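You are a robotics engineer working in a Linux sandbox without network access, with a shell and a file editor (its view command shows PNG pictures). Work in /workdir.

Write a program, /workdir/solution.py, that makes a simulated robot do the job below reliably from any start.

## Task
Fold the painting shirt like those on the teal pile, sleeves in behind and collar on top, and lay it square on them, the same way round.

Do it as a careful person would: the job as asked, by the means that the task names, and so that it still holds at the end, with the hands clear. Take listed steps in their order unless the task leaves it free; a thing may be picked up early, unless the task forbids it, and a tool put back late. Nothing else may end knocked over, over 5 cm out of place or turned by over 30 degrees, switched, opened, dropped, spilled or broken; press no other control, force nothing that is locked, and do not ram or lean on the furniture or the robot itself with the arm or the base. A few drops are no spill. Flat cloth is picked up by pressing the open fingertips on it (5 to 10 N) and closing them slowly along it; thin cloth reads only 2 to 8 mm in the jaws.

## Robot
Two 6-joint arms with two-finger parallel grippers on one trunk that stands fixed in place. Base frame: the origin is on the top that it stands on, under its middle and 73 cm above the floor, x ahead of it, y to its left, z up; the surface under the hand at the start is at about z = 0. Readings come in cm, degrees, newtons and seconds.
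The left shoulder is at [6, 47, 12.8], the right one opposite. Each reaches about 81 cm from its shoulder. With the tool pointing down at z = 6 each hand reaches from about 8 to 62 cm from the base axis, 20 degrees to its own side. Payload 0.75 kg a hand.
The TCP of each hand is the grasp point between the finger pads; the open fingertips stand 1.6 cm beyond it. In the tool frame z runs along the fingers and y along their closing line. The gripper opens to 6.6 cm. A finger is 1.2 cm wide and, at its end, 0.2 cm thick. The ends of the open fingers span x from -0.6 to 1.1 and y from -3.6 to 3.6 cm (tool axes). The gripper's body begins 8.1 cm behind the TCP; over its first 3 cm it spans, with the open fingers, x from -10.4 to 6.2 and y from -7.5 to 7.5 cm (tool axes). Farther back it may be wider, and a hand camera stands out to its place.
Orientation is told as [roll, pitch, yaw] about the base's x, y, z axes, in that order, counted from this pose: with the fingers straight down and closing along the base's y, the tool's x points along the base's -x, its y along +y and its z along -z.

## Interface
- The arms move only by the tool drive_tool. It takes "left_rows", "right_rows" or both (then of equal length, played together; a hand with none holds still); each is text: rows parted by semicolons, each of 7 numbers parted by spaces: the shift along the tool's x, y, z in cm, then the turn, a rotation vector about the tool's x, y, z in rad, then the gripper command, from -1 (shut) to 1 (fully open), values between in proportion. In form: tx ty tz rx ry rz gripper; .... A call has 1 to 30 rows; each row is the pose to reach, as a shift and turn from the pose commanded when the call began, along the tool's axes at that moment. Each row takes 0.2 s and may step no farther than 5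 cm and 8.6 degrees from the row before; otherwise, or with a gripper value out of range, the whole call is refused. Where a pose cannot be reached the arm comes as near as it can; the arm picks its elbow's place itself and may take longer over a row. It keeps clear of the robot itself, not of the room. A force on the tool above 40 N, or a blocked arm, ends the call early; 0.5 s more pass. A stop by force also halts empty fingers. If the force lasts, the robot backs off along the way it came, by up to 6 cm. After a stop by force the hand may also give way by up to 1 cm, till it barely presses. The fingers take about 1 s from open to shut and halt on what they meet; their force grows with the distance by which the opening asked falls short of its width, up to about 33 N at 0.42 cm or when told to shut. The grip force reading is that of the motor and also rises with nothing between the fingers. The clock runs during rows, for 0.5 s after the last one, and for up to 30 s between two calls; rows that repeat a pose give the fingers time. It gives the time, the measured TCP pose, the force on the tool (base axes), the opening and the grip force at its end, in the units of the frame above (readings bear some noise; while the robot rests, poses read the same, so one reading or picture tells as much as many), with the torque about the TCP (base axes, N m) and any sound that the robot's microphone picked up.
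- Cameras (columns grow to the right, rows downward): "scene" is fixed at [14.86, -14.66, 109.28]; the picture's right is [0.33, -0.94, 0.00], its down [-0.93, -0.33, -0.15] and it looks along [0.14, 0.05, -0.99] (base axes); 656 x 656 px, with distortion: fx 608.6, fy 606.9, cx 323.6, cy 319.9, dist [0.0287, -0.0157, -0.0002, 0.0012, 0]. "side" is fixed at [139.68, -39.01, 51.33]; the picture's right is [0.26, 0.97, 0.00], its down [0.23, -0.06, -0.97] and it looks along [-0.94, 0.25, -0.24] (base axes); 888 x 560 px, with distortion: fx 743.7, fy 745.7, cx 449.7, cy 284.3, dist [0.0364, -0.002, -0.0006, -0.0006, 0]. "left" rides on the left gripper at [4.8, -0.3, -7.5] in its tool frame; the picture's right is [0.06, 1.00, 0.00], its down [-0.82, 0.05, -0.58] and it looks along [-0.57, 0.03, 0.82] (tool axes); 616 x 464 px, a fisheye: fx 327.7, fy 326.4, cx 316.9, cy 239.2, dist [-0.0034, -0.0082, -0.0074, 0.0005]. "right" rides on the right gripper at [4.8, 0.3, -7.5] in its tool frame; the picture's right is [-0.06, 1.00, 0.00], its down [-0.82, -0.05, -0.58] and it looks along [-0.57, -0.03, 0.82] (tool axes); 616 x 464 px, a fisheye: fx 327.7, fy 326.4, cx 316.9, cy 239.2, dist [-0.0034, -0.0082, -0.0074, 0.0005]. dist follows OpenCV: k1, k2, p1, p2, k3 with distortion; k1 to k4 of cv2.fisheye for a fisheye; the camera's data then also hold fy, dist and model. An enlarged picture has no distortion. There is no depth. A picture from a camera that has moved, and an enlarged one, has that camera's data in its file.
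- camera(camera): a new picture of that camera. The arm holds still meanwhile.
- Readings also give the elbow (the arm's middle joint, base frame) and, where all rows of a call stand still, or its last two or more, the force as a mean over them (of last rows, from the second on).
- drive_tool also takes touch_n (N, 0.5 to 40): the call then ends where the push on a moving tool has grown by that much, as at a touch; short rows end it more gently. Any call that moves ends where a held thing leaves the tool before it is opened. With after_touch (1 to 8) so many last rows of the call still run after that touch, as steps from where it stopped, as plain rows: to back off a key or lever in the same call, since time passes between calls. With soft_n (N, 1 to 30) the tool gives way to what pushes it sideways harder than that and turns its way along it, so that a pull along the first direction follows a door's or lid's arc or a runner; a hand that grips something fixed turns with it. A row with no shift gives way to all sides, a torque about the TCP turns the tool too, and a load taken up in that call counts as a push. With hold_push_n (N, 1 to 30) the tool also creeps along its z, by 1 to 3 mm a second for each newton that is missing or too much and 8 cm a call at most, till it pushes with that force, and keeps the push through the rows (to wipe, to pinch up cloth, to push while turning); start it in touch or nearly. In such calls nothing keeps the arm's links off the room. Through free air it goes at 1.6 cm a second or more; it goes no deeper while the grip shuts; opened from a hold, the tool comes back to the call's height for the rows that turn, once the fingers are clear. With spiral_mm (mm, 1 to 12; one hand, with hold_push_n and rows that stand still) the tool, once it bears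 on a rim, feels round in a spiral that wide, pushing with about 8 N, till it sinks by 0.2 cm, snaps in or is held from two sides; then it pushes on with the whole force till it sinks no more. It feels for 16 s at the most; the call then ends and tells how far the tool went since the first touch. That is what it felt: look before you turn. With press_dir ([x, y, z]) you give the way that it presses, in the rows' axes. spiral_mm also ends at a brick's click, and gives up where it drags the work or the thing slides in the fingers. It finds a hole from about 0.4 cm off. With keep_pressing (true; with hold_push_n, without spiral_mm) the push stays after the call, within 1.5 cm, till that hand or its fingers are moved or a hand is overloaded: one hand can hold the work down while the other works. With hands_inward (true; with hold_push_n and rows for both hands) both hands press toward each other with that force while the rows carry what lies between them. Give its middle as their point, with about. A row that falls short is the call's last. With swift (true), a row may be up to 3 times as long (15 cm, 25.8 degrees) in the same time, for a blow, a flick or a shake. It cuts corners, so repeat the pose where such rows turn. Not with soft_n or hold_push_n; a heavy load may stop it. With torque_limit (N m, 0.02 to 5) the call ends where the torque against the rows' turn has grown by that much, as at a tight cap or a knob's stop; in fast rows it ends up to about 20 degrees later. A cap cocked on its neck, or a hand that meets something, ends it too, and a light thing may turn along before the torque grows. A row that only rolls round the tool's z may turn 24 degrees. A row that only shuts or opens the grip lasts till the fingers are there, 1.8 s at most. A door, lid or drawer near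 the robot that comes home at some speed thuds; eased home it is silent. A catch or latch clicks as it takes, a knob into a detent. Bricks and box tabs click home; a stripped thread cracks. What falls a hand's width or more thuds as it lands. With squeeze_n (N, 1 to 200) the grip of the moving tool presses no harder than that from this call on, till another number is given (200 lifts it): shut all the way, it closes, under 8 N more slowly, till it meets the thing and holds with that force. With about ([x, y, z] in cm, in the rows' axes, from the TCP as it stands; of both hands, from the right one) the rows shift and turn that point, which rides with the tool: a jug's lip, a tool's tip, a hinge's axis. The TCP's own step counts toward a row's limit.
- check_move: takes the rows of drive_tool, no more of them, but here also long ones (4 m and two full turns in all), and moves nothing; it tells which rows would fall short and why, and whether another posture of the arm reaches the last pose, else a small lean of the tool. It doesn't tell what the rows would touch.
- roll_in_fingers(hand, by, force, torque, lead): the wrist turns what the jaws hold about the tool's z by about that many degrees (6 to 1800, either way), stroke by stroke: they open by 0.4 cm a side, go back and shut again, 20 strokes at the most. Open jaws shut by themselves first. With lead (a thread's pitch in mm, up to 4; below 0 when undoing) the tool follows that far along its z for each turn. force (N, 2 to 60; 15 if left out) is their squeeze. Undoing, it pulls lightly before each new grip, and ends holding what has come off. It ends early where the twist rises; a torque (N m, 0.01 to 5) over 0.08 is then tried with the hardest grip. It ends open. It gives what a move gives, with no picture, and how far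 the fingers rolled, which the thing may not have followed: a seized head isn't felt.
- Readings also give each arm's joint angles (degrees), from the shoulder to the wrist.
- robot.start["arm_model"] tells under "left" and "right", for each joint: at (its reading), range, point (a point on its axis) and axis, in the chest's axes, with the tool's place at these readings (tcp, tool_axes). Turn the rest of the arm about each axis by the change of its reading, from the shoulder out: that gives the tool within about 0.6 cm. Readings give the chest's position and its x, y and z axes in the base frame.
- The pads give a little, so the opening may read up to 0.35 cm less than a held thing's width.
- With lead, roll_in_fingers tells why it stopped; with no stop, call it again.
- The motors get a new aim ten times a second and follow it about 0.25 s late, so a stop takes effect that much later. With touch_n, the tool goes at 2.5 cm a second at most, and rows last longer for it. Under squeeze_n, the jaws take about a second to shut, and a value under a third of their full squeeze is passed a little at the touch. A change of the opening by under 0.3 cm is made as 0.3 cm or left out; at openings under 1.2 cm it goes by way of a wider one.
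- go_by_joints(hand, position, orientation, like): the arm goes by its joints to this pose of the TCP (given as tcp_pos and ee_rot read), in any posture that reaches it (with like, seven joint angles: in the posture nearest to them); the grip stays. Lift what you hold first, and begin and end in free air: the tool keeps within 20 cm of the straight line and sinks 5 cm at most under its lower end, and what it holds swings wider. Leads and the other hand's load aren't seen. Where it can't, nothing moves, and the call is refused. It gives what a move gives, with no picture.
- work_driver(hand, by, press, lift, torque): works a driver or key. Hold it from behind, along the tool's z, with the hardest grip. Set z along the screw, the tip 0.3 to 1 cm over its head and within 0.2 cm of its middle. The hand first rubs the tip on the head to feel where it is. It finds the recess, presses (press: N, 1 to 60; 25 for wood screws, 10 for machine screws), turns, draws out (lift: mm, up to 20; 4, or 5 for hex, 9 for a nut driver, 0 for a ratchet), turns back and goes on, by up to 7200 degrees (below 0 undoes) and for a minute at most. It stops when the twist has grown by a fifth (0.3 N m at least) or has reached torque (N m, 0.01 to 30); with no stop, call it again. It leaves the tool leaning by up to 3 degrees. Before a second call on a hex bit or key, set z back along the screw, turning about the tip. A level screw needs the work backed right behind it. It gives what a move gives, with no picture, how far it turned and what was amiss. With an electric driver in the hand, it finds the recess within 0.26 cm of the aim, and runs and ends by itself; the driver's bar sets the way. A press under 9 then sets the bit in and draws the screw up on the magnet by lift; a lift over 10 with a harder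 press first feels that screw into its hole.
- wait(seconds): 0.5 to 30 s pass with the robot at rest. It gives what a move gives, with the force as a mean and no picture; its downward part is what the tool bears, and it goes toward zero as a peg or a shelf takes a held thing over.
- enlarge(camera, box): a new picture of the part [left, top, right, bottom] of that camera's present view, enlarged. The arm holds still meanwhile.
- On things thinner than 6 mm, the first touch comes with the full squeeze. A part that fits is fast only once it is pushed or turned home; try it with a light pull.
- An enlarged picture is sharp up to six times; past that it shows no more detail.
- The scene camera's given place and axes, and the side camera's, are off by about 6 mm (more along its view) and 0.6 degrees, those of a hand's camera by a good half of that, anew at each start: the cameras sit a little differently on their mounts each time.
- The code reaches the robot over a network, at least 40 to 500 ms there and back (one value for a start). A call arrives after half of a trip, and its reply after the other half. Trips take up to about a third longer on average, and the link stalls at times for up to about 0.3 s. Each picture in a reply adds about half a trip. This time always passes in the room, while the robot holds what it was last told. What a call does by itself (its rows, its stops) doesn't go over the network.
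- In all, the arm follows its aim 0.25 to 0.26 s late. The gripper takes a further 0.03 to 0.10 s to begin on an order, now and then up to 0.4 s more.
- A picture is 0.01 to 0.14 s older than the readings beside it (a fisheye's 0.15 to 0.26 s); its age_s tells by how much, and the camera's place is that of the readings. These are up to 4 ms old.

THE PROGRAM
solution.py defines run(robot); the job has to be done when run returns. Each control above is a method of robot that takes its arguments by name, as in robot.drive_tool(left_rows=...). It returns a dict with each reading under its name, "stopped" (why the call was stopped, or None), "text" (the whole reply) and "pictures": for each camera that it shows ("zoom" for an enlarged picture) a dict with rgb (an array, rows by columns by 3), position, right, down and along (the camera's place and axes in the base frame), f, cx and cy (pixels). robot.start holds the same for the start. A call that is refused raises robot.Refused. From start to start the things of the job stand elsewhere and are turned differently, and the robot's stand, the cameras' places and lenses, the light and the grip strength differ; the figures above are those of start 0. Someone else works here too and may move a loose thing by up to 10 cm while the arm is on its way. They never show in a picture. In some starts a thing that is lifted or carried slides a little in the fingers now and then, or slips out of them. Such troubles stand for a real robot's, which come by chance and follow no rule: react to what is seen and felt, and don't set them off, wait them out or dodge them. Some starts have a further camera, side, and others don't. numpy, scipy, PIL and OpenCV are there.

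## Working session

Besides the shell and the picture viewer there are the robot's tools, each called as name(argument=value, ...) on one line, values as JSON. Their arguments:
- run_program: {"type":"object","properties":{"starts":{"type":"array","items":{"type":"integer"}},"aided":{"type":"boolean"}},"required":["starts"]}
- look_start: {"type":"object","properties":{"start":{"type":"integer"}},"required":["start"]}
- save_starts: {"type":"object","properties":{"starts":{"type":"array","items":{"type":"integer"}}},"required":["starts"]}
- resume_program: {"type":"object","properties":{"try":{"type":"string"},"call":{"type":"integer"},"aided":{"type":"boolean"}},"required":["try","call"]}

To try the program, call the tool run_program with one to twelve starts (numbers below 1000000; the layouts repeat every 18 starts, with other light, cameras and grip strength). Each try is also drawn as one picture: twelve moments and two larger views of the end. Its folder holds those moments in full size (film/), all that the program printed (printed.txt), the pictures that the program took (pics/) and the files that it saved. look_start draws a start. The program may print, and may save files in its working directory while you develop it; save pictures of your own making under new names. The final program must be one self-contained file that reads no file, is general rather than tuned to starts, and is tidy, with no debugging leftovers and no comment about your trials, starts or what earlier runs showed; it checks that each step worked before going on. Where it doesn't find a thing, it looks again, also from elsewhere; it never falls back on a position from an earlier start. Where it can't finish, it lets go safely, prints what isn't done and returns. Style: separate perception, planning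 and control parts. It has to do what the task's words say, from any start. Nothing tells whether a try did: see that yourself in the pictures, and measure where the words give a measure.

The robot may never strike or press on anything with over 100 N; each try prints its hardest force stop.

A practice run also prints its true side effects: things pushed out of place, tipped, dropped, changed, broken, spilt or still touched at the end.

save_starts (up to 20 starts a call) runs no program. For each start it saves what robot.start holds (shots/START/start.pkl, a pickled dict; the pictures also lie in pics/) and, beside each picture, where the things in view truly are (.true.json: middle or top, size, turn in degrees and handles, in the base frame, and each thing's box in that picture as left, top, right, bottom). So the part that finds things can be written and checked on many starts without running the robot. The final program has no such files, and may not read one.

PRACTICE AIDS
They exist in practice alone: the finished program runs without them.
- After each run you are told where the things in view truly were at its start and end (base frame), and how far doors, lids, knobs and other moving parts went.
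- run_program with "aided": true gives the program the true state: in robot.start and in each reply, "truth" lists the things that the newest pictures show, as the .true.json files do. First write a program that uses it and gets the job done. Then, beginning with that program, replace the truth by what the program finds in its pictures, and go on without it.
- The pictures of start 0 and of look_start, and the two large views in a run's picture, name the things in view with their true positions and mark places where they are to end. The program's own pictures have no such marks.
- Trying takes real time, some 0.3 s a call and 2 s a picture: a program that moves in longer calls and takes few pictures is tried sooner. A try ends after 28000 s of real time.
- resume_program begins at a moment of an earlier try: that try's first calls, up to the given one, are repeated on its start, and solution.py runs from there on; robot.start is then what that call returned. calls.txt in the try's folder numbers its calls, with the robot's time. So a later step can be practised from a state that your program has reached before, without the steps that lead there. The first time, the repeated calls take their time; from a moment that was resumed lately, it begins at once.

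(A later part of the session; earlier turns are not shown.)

```bash
cd /workdir; for f in runs/0{55,57,58,62,63,64,65}_start*/log.txt; do awk -v f=$f '/^== |^-- /{s=$2} /^REACHES/{r=$0} /pinched/{p2=p1;p1=$2" "$4} /drive #.*(passed its limit|blocked|other arm)/{print f,s,r,p2,p1,substr($0,index($0,"stopped"),130)} /GO stopped/{print f,s,$0}' $f; done | sed 's/runs.//; s/.log.txt//; s/the force on the tool passed its limit//; s/(the readings are from after the stop)//' | cut -c1-230; grep -h "drive #20[89]\|drive #21[0-5]" runs/065_start85/log.txt | cut -c1-420
```

```text
055_start1 let_go REACHES 17.0 17.0 r[24.1,-12.1,1.1] lean[-16.0,23.0] r[36.4,-1.5,4.9] lean[0.0,0.0] stopped in row 2 (right hand):  at 48 N ; the commande
055_start3 lay_out REACHES 17.0 17.0 l[10.4,6.0,0.8] lean[-14.0,-39.0] r[13.5,-12.8,0.4] lean[-8.0,7.0] stopped in row 4 (left hand): the arm was blocked (arm near the robot's body); the commanded pose is now the measured one[76.0
055_start3 lay_out REACHES 17.0 17.0 l[10.4,6.0,0.8] lean[-14.0,-39.0] r[13.5,-12.8,0.4] lean[-8.0,7.0] stopped in row 4 (left hand): the arm was blocked (arm near the robot's body); the commanded pose is now the measured one[76.0
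055_start3 lay_on_pile REACHES 17.0 17.0 r[11.3,-4.4,0.8] lean[-14.0,27.0] r[34.5,3.0,0.3] lean[5.0,5.0] stopped in row 4 (left hand): the arm was blocked (hand on something outside); the commanded pose is now the measured one[75.
055_start4 return_pile REACHES 14.5 17.0 r[26.5,-14.0,1.0] lean[-14.0,25.0] r[37.5,-1.9,4.8] lean[0.0,0.0] stopped in row 24 (left hand):  at 40 N ; the commande
055_start7 dock_pile REACHES 17.0 17.0 r[11.5,-4.0,1.6] lean[-14.0,27.0] r[34.5,4.9,0.5] lean[5.0,10.0] stopped in row 19 (left hand):  at 40 N ; the commande
057_start24 dock_pile REACHES 17.0 17.0 r[10.8,-3.5,1.1] lean[-17.0,38.0] r[30.8,1.0,0.2] lean[5.0,0.0] stopped in row 26 (left hand):  at 40 N ; the commande
057_start24 let_go REACHES 17.0 17.0 r[10.8,-3.5,1.1] lean[-17.0,38.0] r[30.8,1.0,0.2] lean[5.0,0.0] stopped in row 9 (left hand):  at 40 N ; the commanded
057_start24 let_go REACHES 17.0 17.0 r[10.8,-3.5,1.1] lean[-17.0,38.0] r[30.8,1.0,0.2] lean[5.0,0.0] stopped in row 8 (left hand):  at 40 N ; the commanded
057_start24 let_go REACHES 17.0 17.0 r[10.8,-3.5,1.1] lean[-17.0,38.0] r[30.8,1.0,0.2] lean[5.0,0.0] stopped in row 9 (left hand):  at 40 N ; the commanded
057_start24 let_go REACHES 17.0 17.0 r[10.8,-3.5,1.1] lean[-17.0,38.0] r[30.8,1.0,0.2] lean[5.0,0.0] stopped in row 7 (left hand):  at 40 N ; the commanded
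057_start24 let_go REACHES 17.0 17.0 r[10.8,-3.5,1.1] lean[-17.0,38.0] r[30.8,1.0,0.2] lean[5.0,0.0] stopped in row 8 (left hand):  at 40 N ; the commanded
057_start24 let_go REACHES 17.0 17.0 r[10.8,-3.5,1.1] lean[-17.0,38.0] r[30.8,1.0,0.2] lean[5.0,0.0] stopped in row 9 (left hand):  at 40 N ; the commanded
057_start24 let_go REACHES 17.0 17.0 r[10.8,-3.5,1.1] lean[-17.0,38.0] r[30.8,1.0,0.2] lean[5.0,0.0] stopped in row 9 (left hand):  at 40 N ; the commanded
057_start24 let_go REACHES 17.0 17.0 r[10.8,-3.5,1.1] lean[-17.0,38.0] r[30.8,1.0,0.2] lean[5.0,0.0] stopped in row 3 (left hand):  at 53 N ; the commanded
057_start24 return_pile REACHES 17.0 17.0 r[10.8,-3.5,1.1] lean[-17.0,38.0] r[30.8,1.0,0.2] lean[5.0,0.0] stopped in row 21 (right hand):  at 40 N ; the command
057_start26 dock_pile REACHES 14.0 17.0 r[11.2,-4.3,0.9] lean[-16.0,31.0] r[32.5,3.5,0.3] lean[5.0,4.0] stopped in row 18 (left hand):  at 40 N ; the commande
057_start26 let_go REACHES 14.0 17.0 r[11.2,-4.3,0.9] lean[-16.0,31.0] r[32.5,3.5,0.3] lean[5.0,4.0] stopped in row 8 (left hand):  at 40 N ; the commanded
057_start26 let_go REACHES 14.0 17.0 r[11.2,-4.3,0.9] lean[-16.0,31.0] r[32.5,3.5,0.3] lean[5.0,4.0] stopped in row 3 (left hand):  at 40 N ; the commanded
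057_start26 let_go REACHES 14.0 17.0 r[11.2,-4.3,0.9] lean[-16.0,31.0] r[32.5,3.5,0.3] lean[5.0,4.0] stopped in row 9 (left hand):  at 40 N ; the commanded
057_start26 let_go REACHES 14.0 17.0 r[11.2,-4.3,0.9] lean[-16.0,31.0] r[32.5,3.5,0.3] lean[5.0,4.0] stopped in row 8 (left hand):  at 40 N ; the commanded
057_start26 let_go REACHES 14.0 17.0 r[11.2,-4.3,0.9] lean[-16.0,31.0] r[32.5,3.5,0.3] lean[5.0,4.0] stopped in row 3 (left hand):  at 62 N ; the commanded
057_start26 let_go REACHES 14.0 17.0 r[11.2,-4.3,0.9] lean[-16.0,31.0] r[32.5,3.5,0.3] lean[5.0,4.0] stopped in row 3 (left hand):  at 47 N ; the commanded
057_start26 let_go REACHES 14.0 17.0 r[11.2,-4.3,0.9] lean[-16.0,31.0] r[32.5,3.5,0.3] lean[5.0,4.0] stopped in row 4 (left hand):  at 56 N ; the commanded
057_start26 let_go REACHES 14.0 17.0 r[11.2,-4.3,0.9] lean[-16.0,31.0] r[32.5,3.5,0.3] lean[5.0,4.0] stopped in row 5 (left hand):  at 47 N ; the commanded
057_start27 dock_pile REACHES 16.5 14.5 r[10.8,-3.7,0.6] lean[-15.0,31.0] r[31.3,2.1,-0.0] lean[5.0,0.0] stopped in row 9 (left hand):  at 40 N ; the commanded
057_start27 let_go REACHES 16.5 14.5 r[10.8,-3.7,0.6] lean[-15.0,31.0] r[31.3,2.1,-0.0] lean[5.0,0.0] stopped in row 9 (left hand):  at 40 N ; the commanded
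057_start27 let_go REACHES 16.5 14.5 r[10.8,-3.7,0.6] lean[-15.0,31.0] r[31.3,2.1,-0.0] lean[5.0,0.0] stopped in row 3 (left hand):  at 49 N ; the commanded
057_start27 let_go REACHES 16.5 14.5 r[10.8,-3.7,0.6] lean[-15.0,31.0] r[31.3,2.1,-0.0] lean[5.0,0.0] stopped in row 9 (left hand):  at 40 N ; the commanded
057_start27 let_go REACHES 16.5 14.5 r[10.8,-3.7,0.6] lean[-15.0,31.0] r[31.3,2.1,-0.0] lean[5.0,0.0] stopped in row 3 (left hand):  at 56 N ; the commanded
057_start27 let_go REACHES 16.5 14.5 r[10.8,-3.7,0.6] lean[-15.0,31.0] r[31.3,2.1,-0.0] lean[5.0,0.0] stopped in row 3 (left hand):  at 60 N ; the commanded
057_start27 let_go REACHES 16.5 14.5 r[10.8,-3.7,0.6] lean[-15.0,31.0] r[31.3,2.1,-0.0] lean[5.0,0.0] stopped in row 3 (left hand):  at 52 N ; the commanded
057_start27 let_go REACHES 16.5 14.5 r[10.8,-3.7,0.6] lean[-15.0,31.0] r[31.3,2.1,-0.0] lean[5.0,0.0] stopped in row 4 (left hand):  at 53 N ; the commanded
057_start27 let_go REACHES 16.5 14.5 r[10.8,-3.7,0.6] lean[-15.0,31.0] r[31.3,2.1,-0.0] lean[5.0,0.0] stopped in row 6 (left hand):  at 58 N ; the commanded
057_start28 dock_pile REACHES 17.0 16.0 r[12.0,-4.7,0.4] lean[-14.0,27.0] r[32.4,1.6,0.1] lean[5.0,0.0] stopped in row 23 (left hand):  at 59 N ; the commande
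057_start28 let_go REACHES 17.0 16.0 r[12.0,-4.7,0.4] lean[-14.0,27.0] r[32.4,1.6,0.1] lean[5.0,0.0] stopped in row 4 (left hand):  at 44 N ; the commanded
057_start28 let_go REACHES 17.0 16.0 r[12.0,-4.7,0.4] lean[-14.0,27.0] r[32.4,1.6,0.1] lean[5.0,0.0] stopped in row 7 (left hand):  at 40 N ; the commanded
057_start28 let_go REACHES 17.0 16.0 r[12.0,-4.7,0.4] lean[-14.0,27.0] r[32.4,1.6,0.1] lean[5.0,0.0] stopped in row 7 (left hand):  at 40 N ; the commanded
057_start28 let_go REACHES 17.0 16.0 r[12.0,-4.7,0.4] lean[-14.0,27.0] r[32.4,1.6,0.1] lean[5.0,0.0] stopped in row 9 (left hand):  at 40 N ; the commanded
057_start28 let_go REACHES 17.0 16.0 r[12.0,-4.7,0.4] lean[-14.0,27.0] r[32.4,1.6,0.1] lean[5.0,0.0] stopped in row 8 (left hand):  at 57 N ; the commanded
057_start28 let_go REACHES 17.0 16.0 r[12.0,-4.7,0.4] lean[-14.0,27.0] r[32.4,1.6,0.1] lean[5.0,0.0] stopped in row 10 (left hand):  at 47 N ; the commande
057_start28 let_go REACHES 17.0 16.0 r[12.0,-4.7,0.4] lean[-14.0,27.0] r[32.4,1.6,0.1] lean[5.0,0.0] stopped in row 10 (left hand):  at 55 N ; the commande
057_start28 let_go REACHES 17.0 16.0 r[12.0,-4.7,0.4] lean[-14.0,27.0] r[32.4,1.6,0.1] lean[5.0,0.0] stopped in row 13 (left hand):  at 45 N ; the commande
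057_start28 let_go REACHES 17.0 16.0 r[12.0,-4.7,0.4] lean[-14.0,27.0] r[32.4,1.6,0.1] lean[5.0,0.0] stopped in row 12 (left hand):  at 40 N ; the commande
057_start28 lay_out REACHES 7.5 14.5 l[23.5,-3.4,0.4] lean[10.0,-7.0] r[39.2,-6.0,0.2] lean[12.0,3.0]     drive #320 t595.5 n22  l tip[25.0,-2.0,9.5] err[-18.2,-9.2,-35.6] F[4.0,-16.0,1.0] o0.25 r tip[38.6,-6.9,9.7] err[-4.7,4.9,-
057_start29 dock_pile REACHES 17.0 17.0 r[11.6,-4.6,1.0] lean[-14.0,27.0] r[30.0,3.6,0.3] lean[5.0,0.0] stopped in row 6 (left hand):  at 50 N ; the commanded
057_start29 let_go REACHES 17.0 17.0 r[11.6,-4.6,1.0] lean[-14.0,27.0] r[30.0,3.6,0.3] lean[5.0,0.0] stopped in row 5 (left hand): the arm was blocked (hand on something outside); the commanded pose is now the measured one[-34.0,-
057_start29 let_go REACHES 17.0 17.0 r[11.6,-4.6,1.0] lean[-14.0,27.0] r[30.0,3.6,0.3] lean[5.0,0.0] stopped in row 5 (left hand): the arm was blocked; the commanded pose is now the measured one[-38.0,-18.0,0.0,136.0,26.0,60.0,-12
057_start29 let_go REACHES 17.0 17.0 r[11.6,-4.6,1.0] lean[-14.0,27.0] r[30.0,3.6,0.3] lean[5.0,0.0] stopped in row 5 (left hand): the arm was blocked; the commanded pose is now the measured one[-42.0,-18.0,0.0,134.0,25.0,66.0,-12
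057_start29 let_go   GO stopped left [27.1,58.9,15.1] stopped (left hand):  at 40 N ; the commanded pose is now the measured one
057_start29 let_go REACHES 17.0 17.0 r[11.6,-4.6,1.0] lean[-14.0,27.0] r[30.0,3.6,0.3] lean[5.0,0.0] stopped in row 3 (left hand):  at 44 N ; the commanded
057_start29 let_go   GO stopped left [26.4,60.8,15.1] stopped (left hand):  at 40 N ; the commanded pose is now the measured one
057_start29 let_go REACHES 17.0 17.0 r[11.6,-4.6,1.0] lean[-14.0,27.0] r[30.0,3.6,0.3] lean[5.0,0.0] stopped in row 2 (left hand):  at 50 N ; the commanded
057_start29 let_go   GO stopped left [25.7,62.7,15.1] stopped (left hand):  at 45 N ; the commanded pose is now the measured one
057_start29 let_go REACHES 17.0 17.0 r[11.6,-4.6,1.0] lean[-14.0,27.0] r[30.0,3.6,0.3] lean[5.0,0.0] stopped in row 2 (left hand):  at 45 N ; the commanded
057_start29 let_go   GO stopped left [25.0,64.5,15.1] stopped (left hand):  at 51 N ; the commanded pose is now the measured one
057_start29 let_go REACHES 17.0 17.0 r[11.6,-4.6,1.0] lean[-14.0,27.0] r[30.0,3.6,0.3] lean[5.0,0.0] stopped in row 2 (left hand):  at 48 N ; the commanded
057_start29 let_go   GO stopped left [24.3,66.4,15.1] stopped (left hand):  at 45 N ; the commanded pose is now the measured one
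057_start29 let_go REACHES 17.0 17.0 r[11.6,-4.6,1.0] lean[-14.0,27.0] r[30.0,3.6,0.3] lean[5.0,0.0] stopped in row 3 (left hand):  at 62 N ; the commanded
057_start29 let_go   GO stopped left [23.6,68.3,15.1] stopped (left hand):  at 41 N ; the commanded pose is now the measured one
057_start29 let_go REACHES 17.0 17.0 r[11.6,-4.6,1.0] lean[-14.0,27.0] r[30.0,3.6,0.3] lean[5.0,0.0] stopped in row 2 (left hand):  at 49 N ; the commanded
057_start30 dock_pile REACHES 17.0 17.0 r[10.7,-5.2,0.5] lean[-16.0,31.0] r[29.7,1.6,0.4] lean[5.0,0.0] stopped in row 28 (left hand):  at 40 N ; the commande
057_start30 let_go REACHES 17.0 17.0 r[10.7,-5.2,0.5] lean[-16.0,31.0] r[29.7,1.6,0.4] lean[5.0,0.0] stopped in row 4 (left hand):  at 40 N ; the commanded
057_start30 let_go REACHES 17.0 17.0 r[10.7,-5.2,0.5] lean[-16.0,31.0] r[29.7,1.6,0.4] lean[5.0,0.0] stopped in row 5 (left hand):  at 40 N ; the commanded
057_start30 let_go REACHES 17.0 17.0 r[10.7,-5.2,0.5] lean[-16.0,31.0] r[29.7,1.6,0.4] lean[5.0,0.0] stopped in row 8 (left hand):  at 49 N ; the commanded
057_start30 let_go REACHES 17.0 17.0 r[10.7,-5.2,0.5] lean[-16.0,31.0] r[29.7,1.6,0.4] lean[5.0,0.0] stopped in row 10 (left hand):  at 49 N ; the commande
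057_start30 let_go REACHES 17.0 17.0 r[10.7,-5.2,0.5] lean[-16.0,31.0] r[29.7,1.6,0.4] lean[5.0,0.0] stopped in row 13 (left hand):  at 40 N ; the commande
057_start30 let_go REACHES 17.0 17.0 r[10.7,-5.2,0.5] lean[-16.0,31.0] r[29.7,1.6,0.4] lean[5.0,0.0] stopped in row 14 (left hand):  at 40 N ; the commande
057_start30 let_go REACHES 17.0 17.0 r[10.7,-5.2,0.5] lean[-16.0,31.0] r[29.7,1.6,0.4] lean[5.0,0.0] stopped in row 27 (left hand):  at 40 N ; the commande
057_start30 let_go REACHES 17.0 17.0 r[10.7,-5.2,0.5] lean[-16.0,31.0] r[29.7,1.6,0.4] lean[5.0,0.0] stopped in row 7 (left hand):  at 42 N ; the commanded
057_start30 let_go REACHES 17.0 17.0 r[10.7,-5.2,0.5] lean[-16.0,31.0] r[29.7,1.6,0.4] lean[5.0,0.0] stopped in row 9 (left hand):  at 40 N ; the commanded
057_start31 dock_pile REACHES 15.0 17.0 r[11.2,-4.0,0.6] lean[-16.0,31.0] r[31.6,2.4,0.2] lean[5.0,0.0] stopped in row 21 (left hand):  at 46 N ; the commande
057_start31 let_go REACHES 15.0 17.0 r[11.2,-4.0,0.6] lean[-16.0,31.0] r[31.6,2.4,0.2] lean[5.0,0.0] stopped in row 5 (left hand):  at 40 N ; the commanded
057_start31 let_go REACHES 15.0 17.0 r[11.2,-4.0,0.6] lean[-16.0,31.0] r[31.6,2.4,0.2] lean[5.0,0.0] stopped in row 8 (left hand):  at 54 N ; the commanded
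057_start31 let_go REACHES 15.0 17.0 r[11.2,-4.0,0.6] lean[-16.0,31.0] r[31.6,2.4,0.2] lean[5.0,0.0] stopped in row 9 (left hand):  at 40 N ; the commanded
057_start31 let_go REACHES 15.0 17.0 r[11.2,-4.0,0.6] lean[-16.0,31.0] r[31.6,2.4,0.2] lean[5.0,0.0] stopped in row 13 (left hand):  at 43 N ; the commande
057_start31 let_go REACHES 15.0 17.0 r[11.2,-4.0,0.6] lean[-16.0,31.0] r[31.6,2.4,0.2] lean[5.0,0.0] stopped in row 12 (left hand):  at 40 N ; the commande
057_start31 let_go REACHES 15.0 17.0 r[11.2,-4.0,0.6] lean[-16.0,31.0] r[31.6,2.4,0.2] lean[5.0,0.0] stopped in row 15 (left hand):  at 47 N ; the commande
057_start31 let_go REACHES 15.0 17.0 r[11.2,-4.0,0.6] lean[-16.0,31.0] r[31.6,2.4,0.2] lean[5.0,0.0] stopped in row 16 (left hand):  at 46 N ; the commande
057_start31 let_go REACHES 15.0 17.0 r[11.2,-4.0,0.6] lean[-16.0,31.0] r[31.6,2.4,0.2] lean[5.0,0.0] stopped in row 15 (left hand):  at 40 N ; the commande
057_start31 let_go REACHES 15.0 17.0 r[11.2,-4.0,0.6] lean[-16.0,31.0] r[31.6,2.4,0.2] lean[5.0,0.0] stopped in row 5 (left hand): the arm was blocked; the commanded pose is now the measured one[-44.0,-12.0,0.0,144.0,17.0,67.0,-12
057_start31 let_go REACHES 15.0 17.0 r[11.2,-4.0,0.6] lean[-16.0,31.0] r[31.6,2.4,0.2] lean[5.0,0.0] stopped in row 3 (left hand): the arm was blocked; the commanded pose is now the measured one[-44.0,-14.0,0.0,141.0,16.0,72.0,-12
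057_start33 dock_pile REACHES 16.0 17.0 r[11.6,-4.2,0.7] lean[-15.0,27.0] r[32.0,2.5,0.1] lean[5.0,0.0] stopped in row 4 (left hand):  at 49 N ; the commanded
057_start33 let_go REACHES 16.0 17.0 r[11.6,-4.2,0.7] lean[-15.0,27.0] r[32.0,2.5,0.1] lean[5.0,0.0] stopped in row 4 (left hand):  at 46 N ; the commanded
057_start33 let_go REACHES 16.0 17.0 r[11.6,-4.2,0.7] lean[-15.0,27.0] r[32.0,2.5,0.1] lean[5.0,0.0] stopped in row 5 (left hand):  at 55 N ; the commanded
057_start33 let_go REACHES 16.0 17.0 r[11.6,-4.2,0.7] lean[-15.0,27.0] r[32.0,2.5,0.1] lean[5.0,0.0] stopped in row 5 (left hand):  at 48 N ; the commanded
057_start33 let_go REACHES 16.0 17.0 r[11.6,-4.2,0.7] lean[-15.0,27.0] r[32.0,2.5,0.1] lean[5.0,0.0] stopped in row 6 (left hand):  at 47 N ; the commanded
057_start33 let_go REACHES 16.0 17.0 r[11.6,-4.2,0.7] lean[-15.0,27.0] r[32.0,2.5,0.1] lean[5.0,0.0] stopped in row 7 (left hand):  at 60 N ; the commanded
057_start33 let_go REACHES 16.0 17.0 r[11.6,-4.2,0.7] lean[-15.0,27.0] r[32.0,2.5,0.1] lean[5.0,0.0] stopped in row 11 (left hand):  at 57 N ; the commande
057_start33 let_go REACHES 16.0 17.0 r[11.6,-4.2,0.7] lean[-15.0,27.0] r[32.0,2.5,0.1] lean[5.0,0.0] stopped in row 14 (left hand):  at 40 N ; the commande
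057_start33 let_go REACHES 16.0 17.0 r[11.6,-4.2,0.7] lean[-15.0,27.0] r[32.0,2.5,0.1] lean[5.0,0.0] stopped in row 15 (left hand):  at 44 N ; the commande
057_start34 dock_pile REACHES 16.5 16.5 r[12.2,-4.0,1.0] lean[-14.0,27.0] r[31.6,3.1,0.4] lean[5.0,2.0] stopped in row 19 (left hand):  at 62 N ; the commande
057_start34 let_go REACHES 16.5 16.5 r[12.2,-4.0,1.0] lean[-14.0,27.0] r[31.6,3.1,0.4] lean[5.0,2.0] stopped in row 4 (left hand):  at 46 N ; the commanded
057_start34 let_go REACHES 16.5 16.5 r[12.2,-4.0,1.0] lean[-14.0,27.0] r[31.6,3.1,0.4] lean[5.0,2.0] stopped in row 4 (left hand):  at 46 N ; the commanded
057_start34 let_go REACHES 16.5 16.5 r[12.2,-4.0,1.0] lean[-14.0,27.0] r[31.6,3.1,0.4] lean[5.0,2.0] stopped in row 5 (left hand):  at 54 N ; the commanded
057_start34 let_go REACHES 16.5 16.5 r[12.2,-4.0,1.0] lean[-14.0,27.0] r[31.6,3.1,0.4] lean[5.0,2.0] stopped in row 6 (left hand):  at 47 N ; the commanded
057_start34 let_go REACHES 16.5 16.5 r[12.2,-4.0,1.0] lean[-14.0,27.0] r[31.6,3.1,0.4] lean[5.0,2.0] stopped in row 7 (left hand):  at 46 N ; the commanded
057_start34 let_go REACHES 16.5 16.5 r[12.2,-4.0,1.0] lean[-14.0,27.0] r[31.6,3.1,0.4] lean[5.0,2.0] stopped in row 7 (left hand):  at 48 N ; the commanded
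057_start34 let_go REACHES 16.5 16.5 r[12.2,-4.0,1.0] lean[-14.0,27.0] r[31.6,3.1,0.4] lean[5.0,2.0] stopped in row 7 (left hand):  at 40 N ; the commanded
057_start34 let_go REACHES 16.5 16.5 r[12.2,-4.0,1.0] lean[-14.0,27.0] r[31.6,3.1,0.4] lean[5.0,2.0] stopped in row 13 (left hand):  at 47 N ; the commande
057_start34 let_go REACHES 16.5 16.5 r[12.2,-4.0,1.0] lean[-14.0,27.0] r[31.6,3.1,0.4] lean[5.0,2.0] stopped in row 15 (left hand):  at 40 N ; the commande
057_start35 dock_pile REACHES 17.0 14.0 r[11.6,-4.1,1.1] lean[-14.0,27.0] r[31.3,3.9,0.4] lean[5.0,2.0] stopped in row 22 (left hand):  at 47 N ; the commande
057_start35 let_go REACHES 17.0 14.0 r[11.6,-4.1,1.1] lean[-14.0,27.0] r[31.3,3.9,0.4] lean[5.0,2.0] stopped in row 4 (left hand):  at 40 N ; the commanded
057_start35 let_go REACHES 17.0 14.0 r[11.6,-4.1,1.1] lean[-14.0,27.0] r[31.3,3.9,0.4] lean[5.0,2.0] stopped in row 4 (left hand):  at 56 N ; the commanded
057_start35 let_go REACHES 17.0 14.0 r[11.6,-4.1,1.1] lean[-14.0,27.0] r[31.3,3.9,0.4] lean[5.0,2.0] stopped in row 4 (left hand):  at 60 N ; the commanded
057_start35 let_go REACHES 17.0 14.0 r[11.6,-4.1,1.1] lean[-14.0,27.0] r[31.3,3.9,0.4] lean[5.0,2.0] stopped in row 4 (left hand):  at 53 N ; the commanded
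057_start35 let_go REACHES 17.0 14.0 r[11.6,-4.1,1.1] lean[-14.0,27.0] r[31.3,3.9,0.4] lean[5.0,2.0] stopped in row 5 (left hand):  at 47 N ; the commanded
057_start35 let_go REACHES 17.0 14.0 r[11.6,-4.1,1.1] lean[-14.0,27.0] r[31.3,3.9,0.4] lean[5.0,2.0] stopped in row 5 (left hand):  at 49 N ; the commanded
057_start35 let_go REACHES 17.0 14.0 r[11.6,-4.1,1.1] lean[-14.0,27.0] r[31.3,3.9,0.4] lean[5.0,2.0] stopped in row 6 (left hand):  at 40 N ; the commanded
057_start35 let_go REACHES 17.0 14.0 r[11.6,-4.1,1.1] lean[-14.0,27.0] r[31.3,3.9,0.4] lean[5.0,2.0] stopped in row 5 (left hand):  at 40 N ; the commanded
057_start35 let_go REACHES 17.0 14.0 r[11.6,-4.1,1.1] lean[-14.0,27.0] r[31.3,3.9,0.4] lean[5.0,2.0] stopped in row 12 (left hand):  at 47 N ; the commande
058_start16 dock_pile REACHES 17.0 17.0 r[11.4,-4.7,0.9] lean[-14.0,27.0] r[31.0,4.1,0.4] lean[5.0,2.0] stopped in row 19 (left hand):  at 40 N ; the commande
058_start17 dock_pile REACHES 17.0 17.0 r[11.4,-4.3,1.1] lean[-14.0,27.0] r[29.9,3.1,0.8] lean[5.0,0.0] stopped in row 26 (left hand):  at 40 N ; the commande
062_start41 slide REACHES 15.5 17.0 l[23.2,8.4,0.7] lean[0.0,0.0] r[46.8,4.5,0.8] lean[28.0,14.0]     drive #192 t349.6 n15  l tip[23.9,-1.5,8.1] err[-0.4,4.4,6.6] F[-4.0,10.0,-0.0] o0.27 r tip[46.6,4.0,3.9] err[-0.2,1.3,1.9] F[
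062_start41 slide REACHES 15.5 17.0 l[23.2,8.4,0.7] lean[0.0,0.0] r[46.8,4.5,0.8] lean[28.0,14.0]     drive #193 t350.5 n4  l tip[23.9,-2.1,8.0] err[-0.3,3.9,6.5] F[-4.0,10.0,0.0] o0.27 r tip[46.7,3.5,3.4] err[-0.2,0.8,1.4] F[10
062_start41 slide REACHES 15.5 17.0 l[23.2,8.4,0.7] lean[0.0,0.0] r[46.8,4.5,0.8] lean[28.0,14.0]     drive #194 t351.4 n4  l tip[24.0,-2.7,7.6] err[-0.3,3.3,6.1] F[-4.0,10.0,-0.0] o0.27 r tip[46.7,3.5,3.4] err[-0.2,0.8,1.4] F[9
062_start41 slide REACHES 15.5 17.0 l[23.2,8.4,0.7] lean[0.0,0.0] r[46.8,4.5,0.8] lean[28.0,14.0]     drive #195 t352.3 n3  l tip[24.1,-2.8,7.5] err[-0.2,3.2,6.0] F[-3.0,11.0,-1.0] o0.27 r tip[46.7,3.5,3.4] err[-0.2,0.8,1.4] F[8
062_start41 slide REACHES 15.5 17.0 l[23.2,8.4,0.7] lean[0.0,0.0] r[46.8,4.5,0.8] lean[28.0,14.0]     drive #196 t353.6 n3  l tip[24.5,-6.4,2.4] err[0.2,-0.2,0.8] F[1.0,-2.0,3.0] o0.27 r tip[46.6,3.1,1.7] err[-0.3,0.4,-0.2] F[7.
062_start41 slide REACHES 14.0 17.0 l[24.8,7.6,0.7] lean[0.0,0.0] r[46.8,5.0,0.9] lean[32.0,16.0]     drive #305 t561.0 n12  l tip[24.7,5.8,7.3] err[-0.5,8.3,5.8] F[-4.0,9.0,-0.0] o0.27 r tip[46.4,7.3,6.2] err[-0.4,3.7,4.2] F[9.
062_start41 slide REACHES 14.0 17.0 l[24.8,7.6,0.7] lean[0.0,0.0] r[46.8,5.0,0.9] lean[32.0,16.0]     drive #306 t561.9 n6  l tip[25.0,4.2,7.7] err[-0.3,6.7,6.2] F[-3.0,8.0,-0.0] o0.27 r tip[46.4,6.4,6.0] err[-0.4,2.8,4.0] F[8.0
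062_start41 slide REACHES 14.0 17.0 l[24.8,7.6,0.7] lean[0.0,0.0] r[46.8,5.0,0.9] lean[32.0,16.0]     drive #307 t562.8 n5  l tip[25.0,4.0,7.8] err[-0.3,6.6,6.3] F[-3.0,6.0,-1.0] o0.27 r tip[46.5,5.6,5.9] err[-0.3,2.0,3.9] F[8.0
062_start41 slide REACHES 14.0 17.0 l[24.8,7.6,0.7] lean[0.0,0.0] r[46.8,5.0,0.9] lean[32.0,16.0]     drive #308 t563.7 n5  l tip[25.2,2.9,7.6] err[-0.1,5.5,6.1] F[-3.0,8.0,-1.0] o0.27 r tip[46.6,5.3,5.6] err[-0.3,1.7,3.6] F[9.0
062_start41 slide REACHES 14.0 17.0 l[24.8,7.6,0.7] lean[0.0,0.0] r[46.8,5.0,0.9] lean[32.0,16.0]     drive #309 t564.6 n4  l tip[25.2,2.8,7.6] err[-0.1,5.4,6.1] F[-3.0,8.0,-1.0] o0.27 r tip[46.6,5.0,5.4] err[-0.2,1.4,3.4] F[9.0
062_start41 slide REACHES 14.0 17.0 l[24.8,7.6,0.7] lean[0.0,0.0] r[46.8,5.0,0.9] lean[32.0,16.0]     drive #310 t565.5 n4  l tip[25.2,2.5,7.6] err[-0.1,5.1,6.0] F[-4.0,9.0,-1.0] o0.27 r tip[46.7,4.9,5.1] err[-0.1,1.3,3.1] F[8.0
062_start41 slide REACHES 14.0 17.0 l[24.8,7.6,0.7] lean[0.0,0.0] r[46.8,5.0,0.9] lean[32.0,16.0]     drive #311 t566.4 n4  l tip[25.3,2.0,7.5] err[0.0,4.7,6.0] F[-3.0,8.0,-0.0] o0.27 r tip[46.7,4.7,4.9] err[-0.2,1.1,2.9] F[8.0,
062_start41 slide REACHES 14.0 17.0 l[24.8,7.6,0.7] lean[0.0,0.0] r[46.8,5.0,0.9] lean[32.0,16.0] stopped in row 1 (left hand): the arm was blocked (arm near the other arm); the commanded pose is now the measured one[66.0,20.0,0
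062_start43 lay_out REACHES 8.0 7.5 l[23.7,-2.6,0.5] lean[10.0,-4.0] r[36.5,-6.1,0.4] lean[0.0,0.0]     drive #268 t477.3 n22  l tip[23.6,-2.9,7.5] err[-19.8,-9.2,-37.6] F[-2.0,2.0,-4.0] o0.20 r tip[36.4,-6.4,7.5] err[-6.7,2.6,-37
062_start43 lay_out REACHES 8.0 7.5 l[23.7,-2.6,0.5] lean[10.0,-4.0] r[36.5,-6.1,0.4] lean[0.0,0.0]     drive #269 t478.2 n20  l tip[23.6,-3.0,7.6] err[-19.7,-9.3,-37.6] F[1.0,-6.0,-2.0] o0.20 r tip[36.4,-6.2,8.7] err[-6.7,2.8,-36
062_start43 lay_out REACHES 8.0 7.5 l[23.7,-2.6,0.5] lean[10.0,-4.0] r[36.5,-6.1,0.4] lean[0.0,0.0]     drive #270 t479.0 n20  l tip[23.6,-3.0,7.6] err[-19.7,-9.3,-37.5] F[2.0,-6.0,-2.0] o0.20 r tip[36.4,-6.1,8.8] err[-6.7,2.8,-36
062_start43 lay_out REACHES 8.0 7.5 l[23.7,-2.6,0.5] lean[10.0,-4.0] r[36.5,-6.1,0.4] lean[0.0,0.0]     drive #271 t479.9 n20  l tip[23.6,-3.0,7.6] err[-19.7,-9.3,-37.5] F[1.0,-7.0,-2.0] o0.20 r tip[36.4,-6.1,8.9] err[-6.7,2.8,-36
062_start43 lay_out REACHES 8.0 7.5 l[23.7,-2.6,0.5] lean[10.0,-4.0] r[36.5,-6.1,0.4] lean[0.0,0.0]     drive #272 t480.7 n20  l tip[23.6,-3.0,7.8] err[-19.7,-9.3,-37.4] F[2.0,-9.0,-2.0] o0.20 r tip[36.5,-6.0,9.0] err[-6.7,2.9,-36
062_start43 lay_out REACHES 8.0 7.5 l[23.7,-2.6,0.5] lean[10.0,-4.0] r[36.5,-6.1,0.4] lean[0.0,0.0]     drive #273 t481.7 n20  l tip[23.6,-3.0,7.8] err[-19.7,-9.3,-37.3] F[2.0,-8.0,-2.0] o0.20 r tip[36.5,-6.0,9.1] err[-6.6,2.9,-36
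062_start43 lay_out REACHES 8.0 7.5 l[23.7,-2.6,0.5] lean[10.0,-4.0] r[36.5,-6.1,0.4] lean[0.0,0.0]     drive #274 t482.6 n20  l tip[23.7,-3.0,7.8] err[-19.7,-9.3,-37.3] F[1.0,-9.0,-2.0] o0.20 r tip[36.5,-6.0,9.1] err[-6.6,2.9,-36
062_start43 let_go REACHES 8.0 7.5 l[23.7,-2.6,0.5] lean[10.0,-4.0] r[36.5,-6.1,0.4] lean[0.0,0.0]     drive #276 t484.9 n4  l tip[24.0,-3.0,10.3] err[0.4,0.0,-6.5] F[0.0,3.0,3.0] o4.02 r tip[36.5,-6.0,11.8] err[0.1,0.6,-7.3] F[-
065_start85 lay_out REACHES 8.0 9.0 l[13.1,7.0,0.7] lean[-15.0,-27.0] l[12.0,5.2,0.2] lean[-16.0,-10.0] stopped in row 4 (right hand):  at 43 N  (hand on the 
065_start85 lay_out REACHES 8.0 9.0 l[12.0,5.2,0.2] lean[-16.0,-10.0] r[13.1,-2.3,1.3] lean[-12.0,10.0] stopped in row 3 (left hand):  at 51 N  (hand on the o
    drive #208 t320.6 n4 8.0 l tip[11.6,5.6,0.3] err[-0.4,0.3,-1.5] F[-5.0,13.0,12.0] o0.40 
    drive #209 t322.7 n8 8.0 r tip[11.7,-4.0,1.3] err[0.1,-0.1,-0.5] F[0.0,-6.0,12.0] o4.60 
    drive #210 t324.0 n4 8.0 r tip[12.3,-4.1,1.4] err[-0.7,-1.8,-0.4] F[2.0,-3.0,6.0] o0.24 stopped in row 4 (right hand): the force on the tool passed its limit at 43 N (the readings are from after the stop) (hand on the other arm); the commanded pose is now the measured one[72.0,19.0,0.0,109.0,25.0,50.0,-91.0] [74.0,20.0,0.0,104.0,18.0,52.0,-80.0]
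    drive #211 t324.9 n2  r tip[12.3,-4.0,1.4] err[-0.0,0.0,-0.0] F[3.0,2.0,5.0] o0.24 
    drive #212 t326.1 n19  l tip[13.0,6.8,4.7] err[-29.7,-0.9,-40.6] F[1.0,-0.0,3.0] o0.40 r tip[13.0,-4.1,5.7] err[-29.7,4.5,-39.5] F[1.0,-0.0,2.0] o0.24 stopped in row 3 (left hand): the force on the tool passed its limit at 51 N (the readings are from after the stop) (hand on the other arm); the commanded pose is now the measured one[71.0,15.0,0.0,105.0,20.0,60.0,-88.0] [73.0,17.0,0.0,99.0,16.0,62.0,-77.0]
    drive #213 t327.3 n2  l tip[12.9,6.9,4.5] err[-0.1,0.1,-0.2] F[1.0,-2.0,3.0] o3.95 r tip[12.9,-4.2,5.5] err[-0.1,-0.1,-0.3] F[1.0,2.0,3.0] o3.96 
    drive #214 t328.6 n4  l tip[13.5,7.1,14.4] err[0.6,0.2,0.7] F[-1.0,26.0,-4.0] o3.95 r tip[13.7,-4.7,15.6] err[0.7,-0.5,0.9] F[0.0,-27.0,-6.0] o3.96 
```

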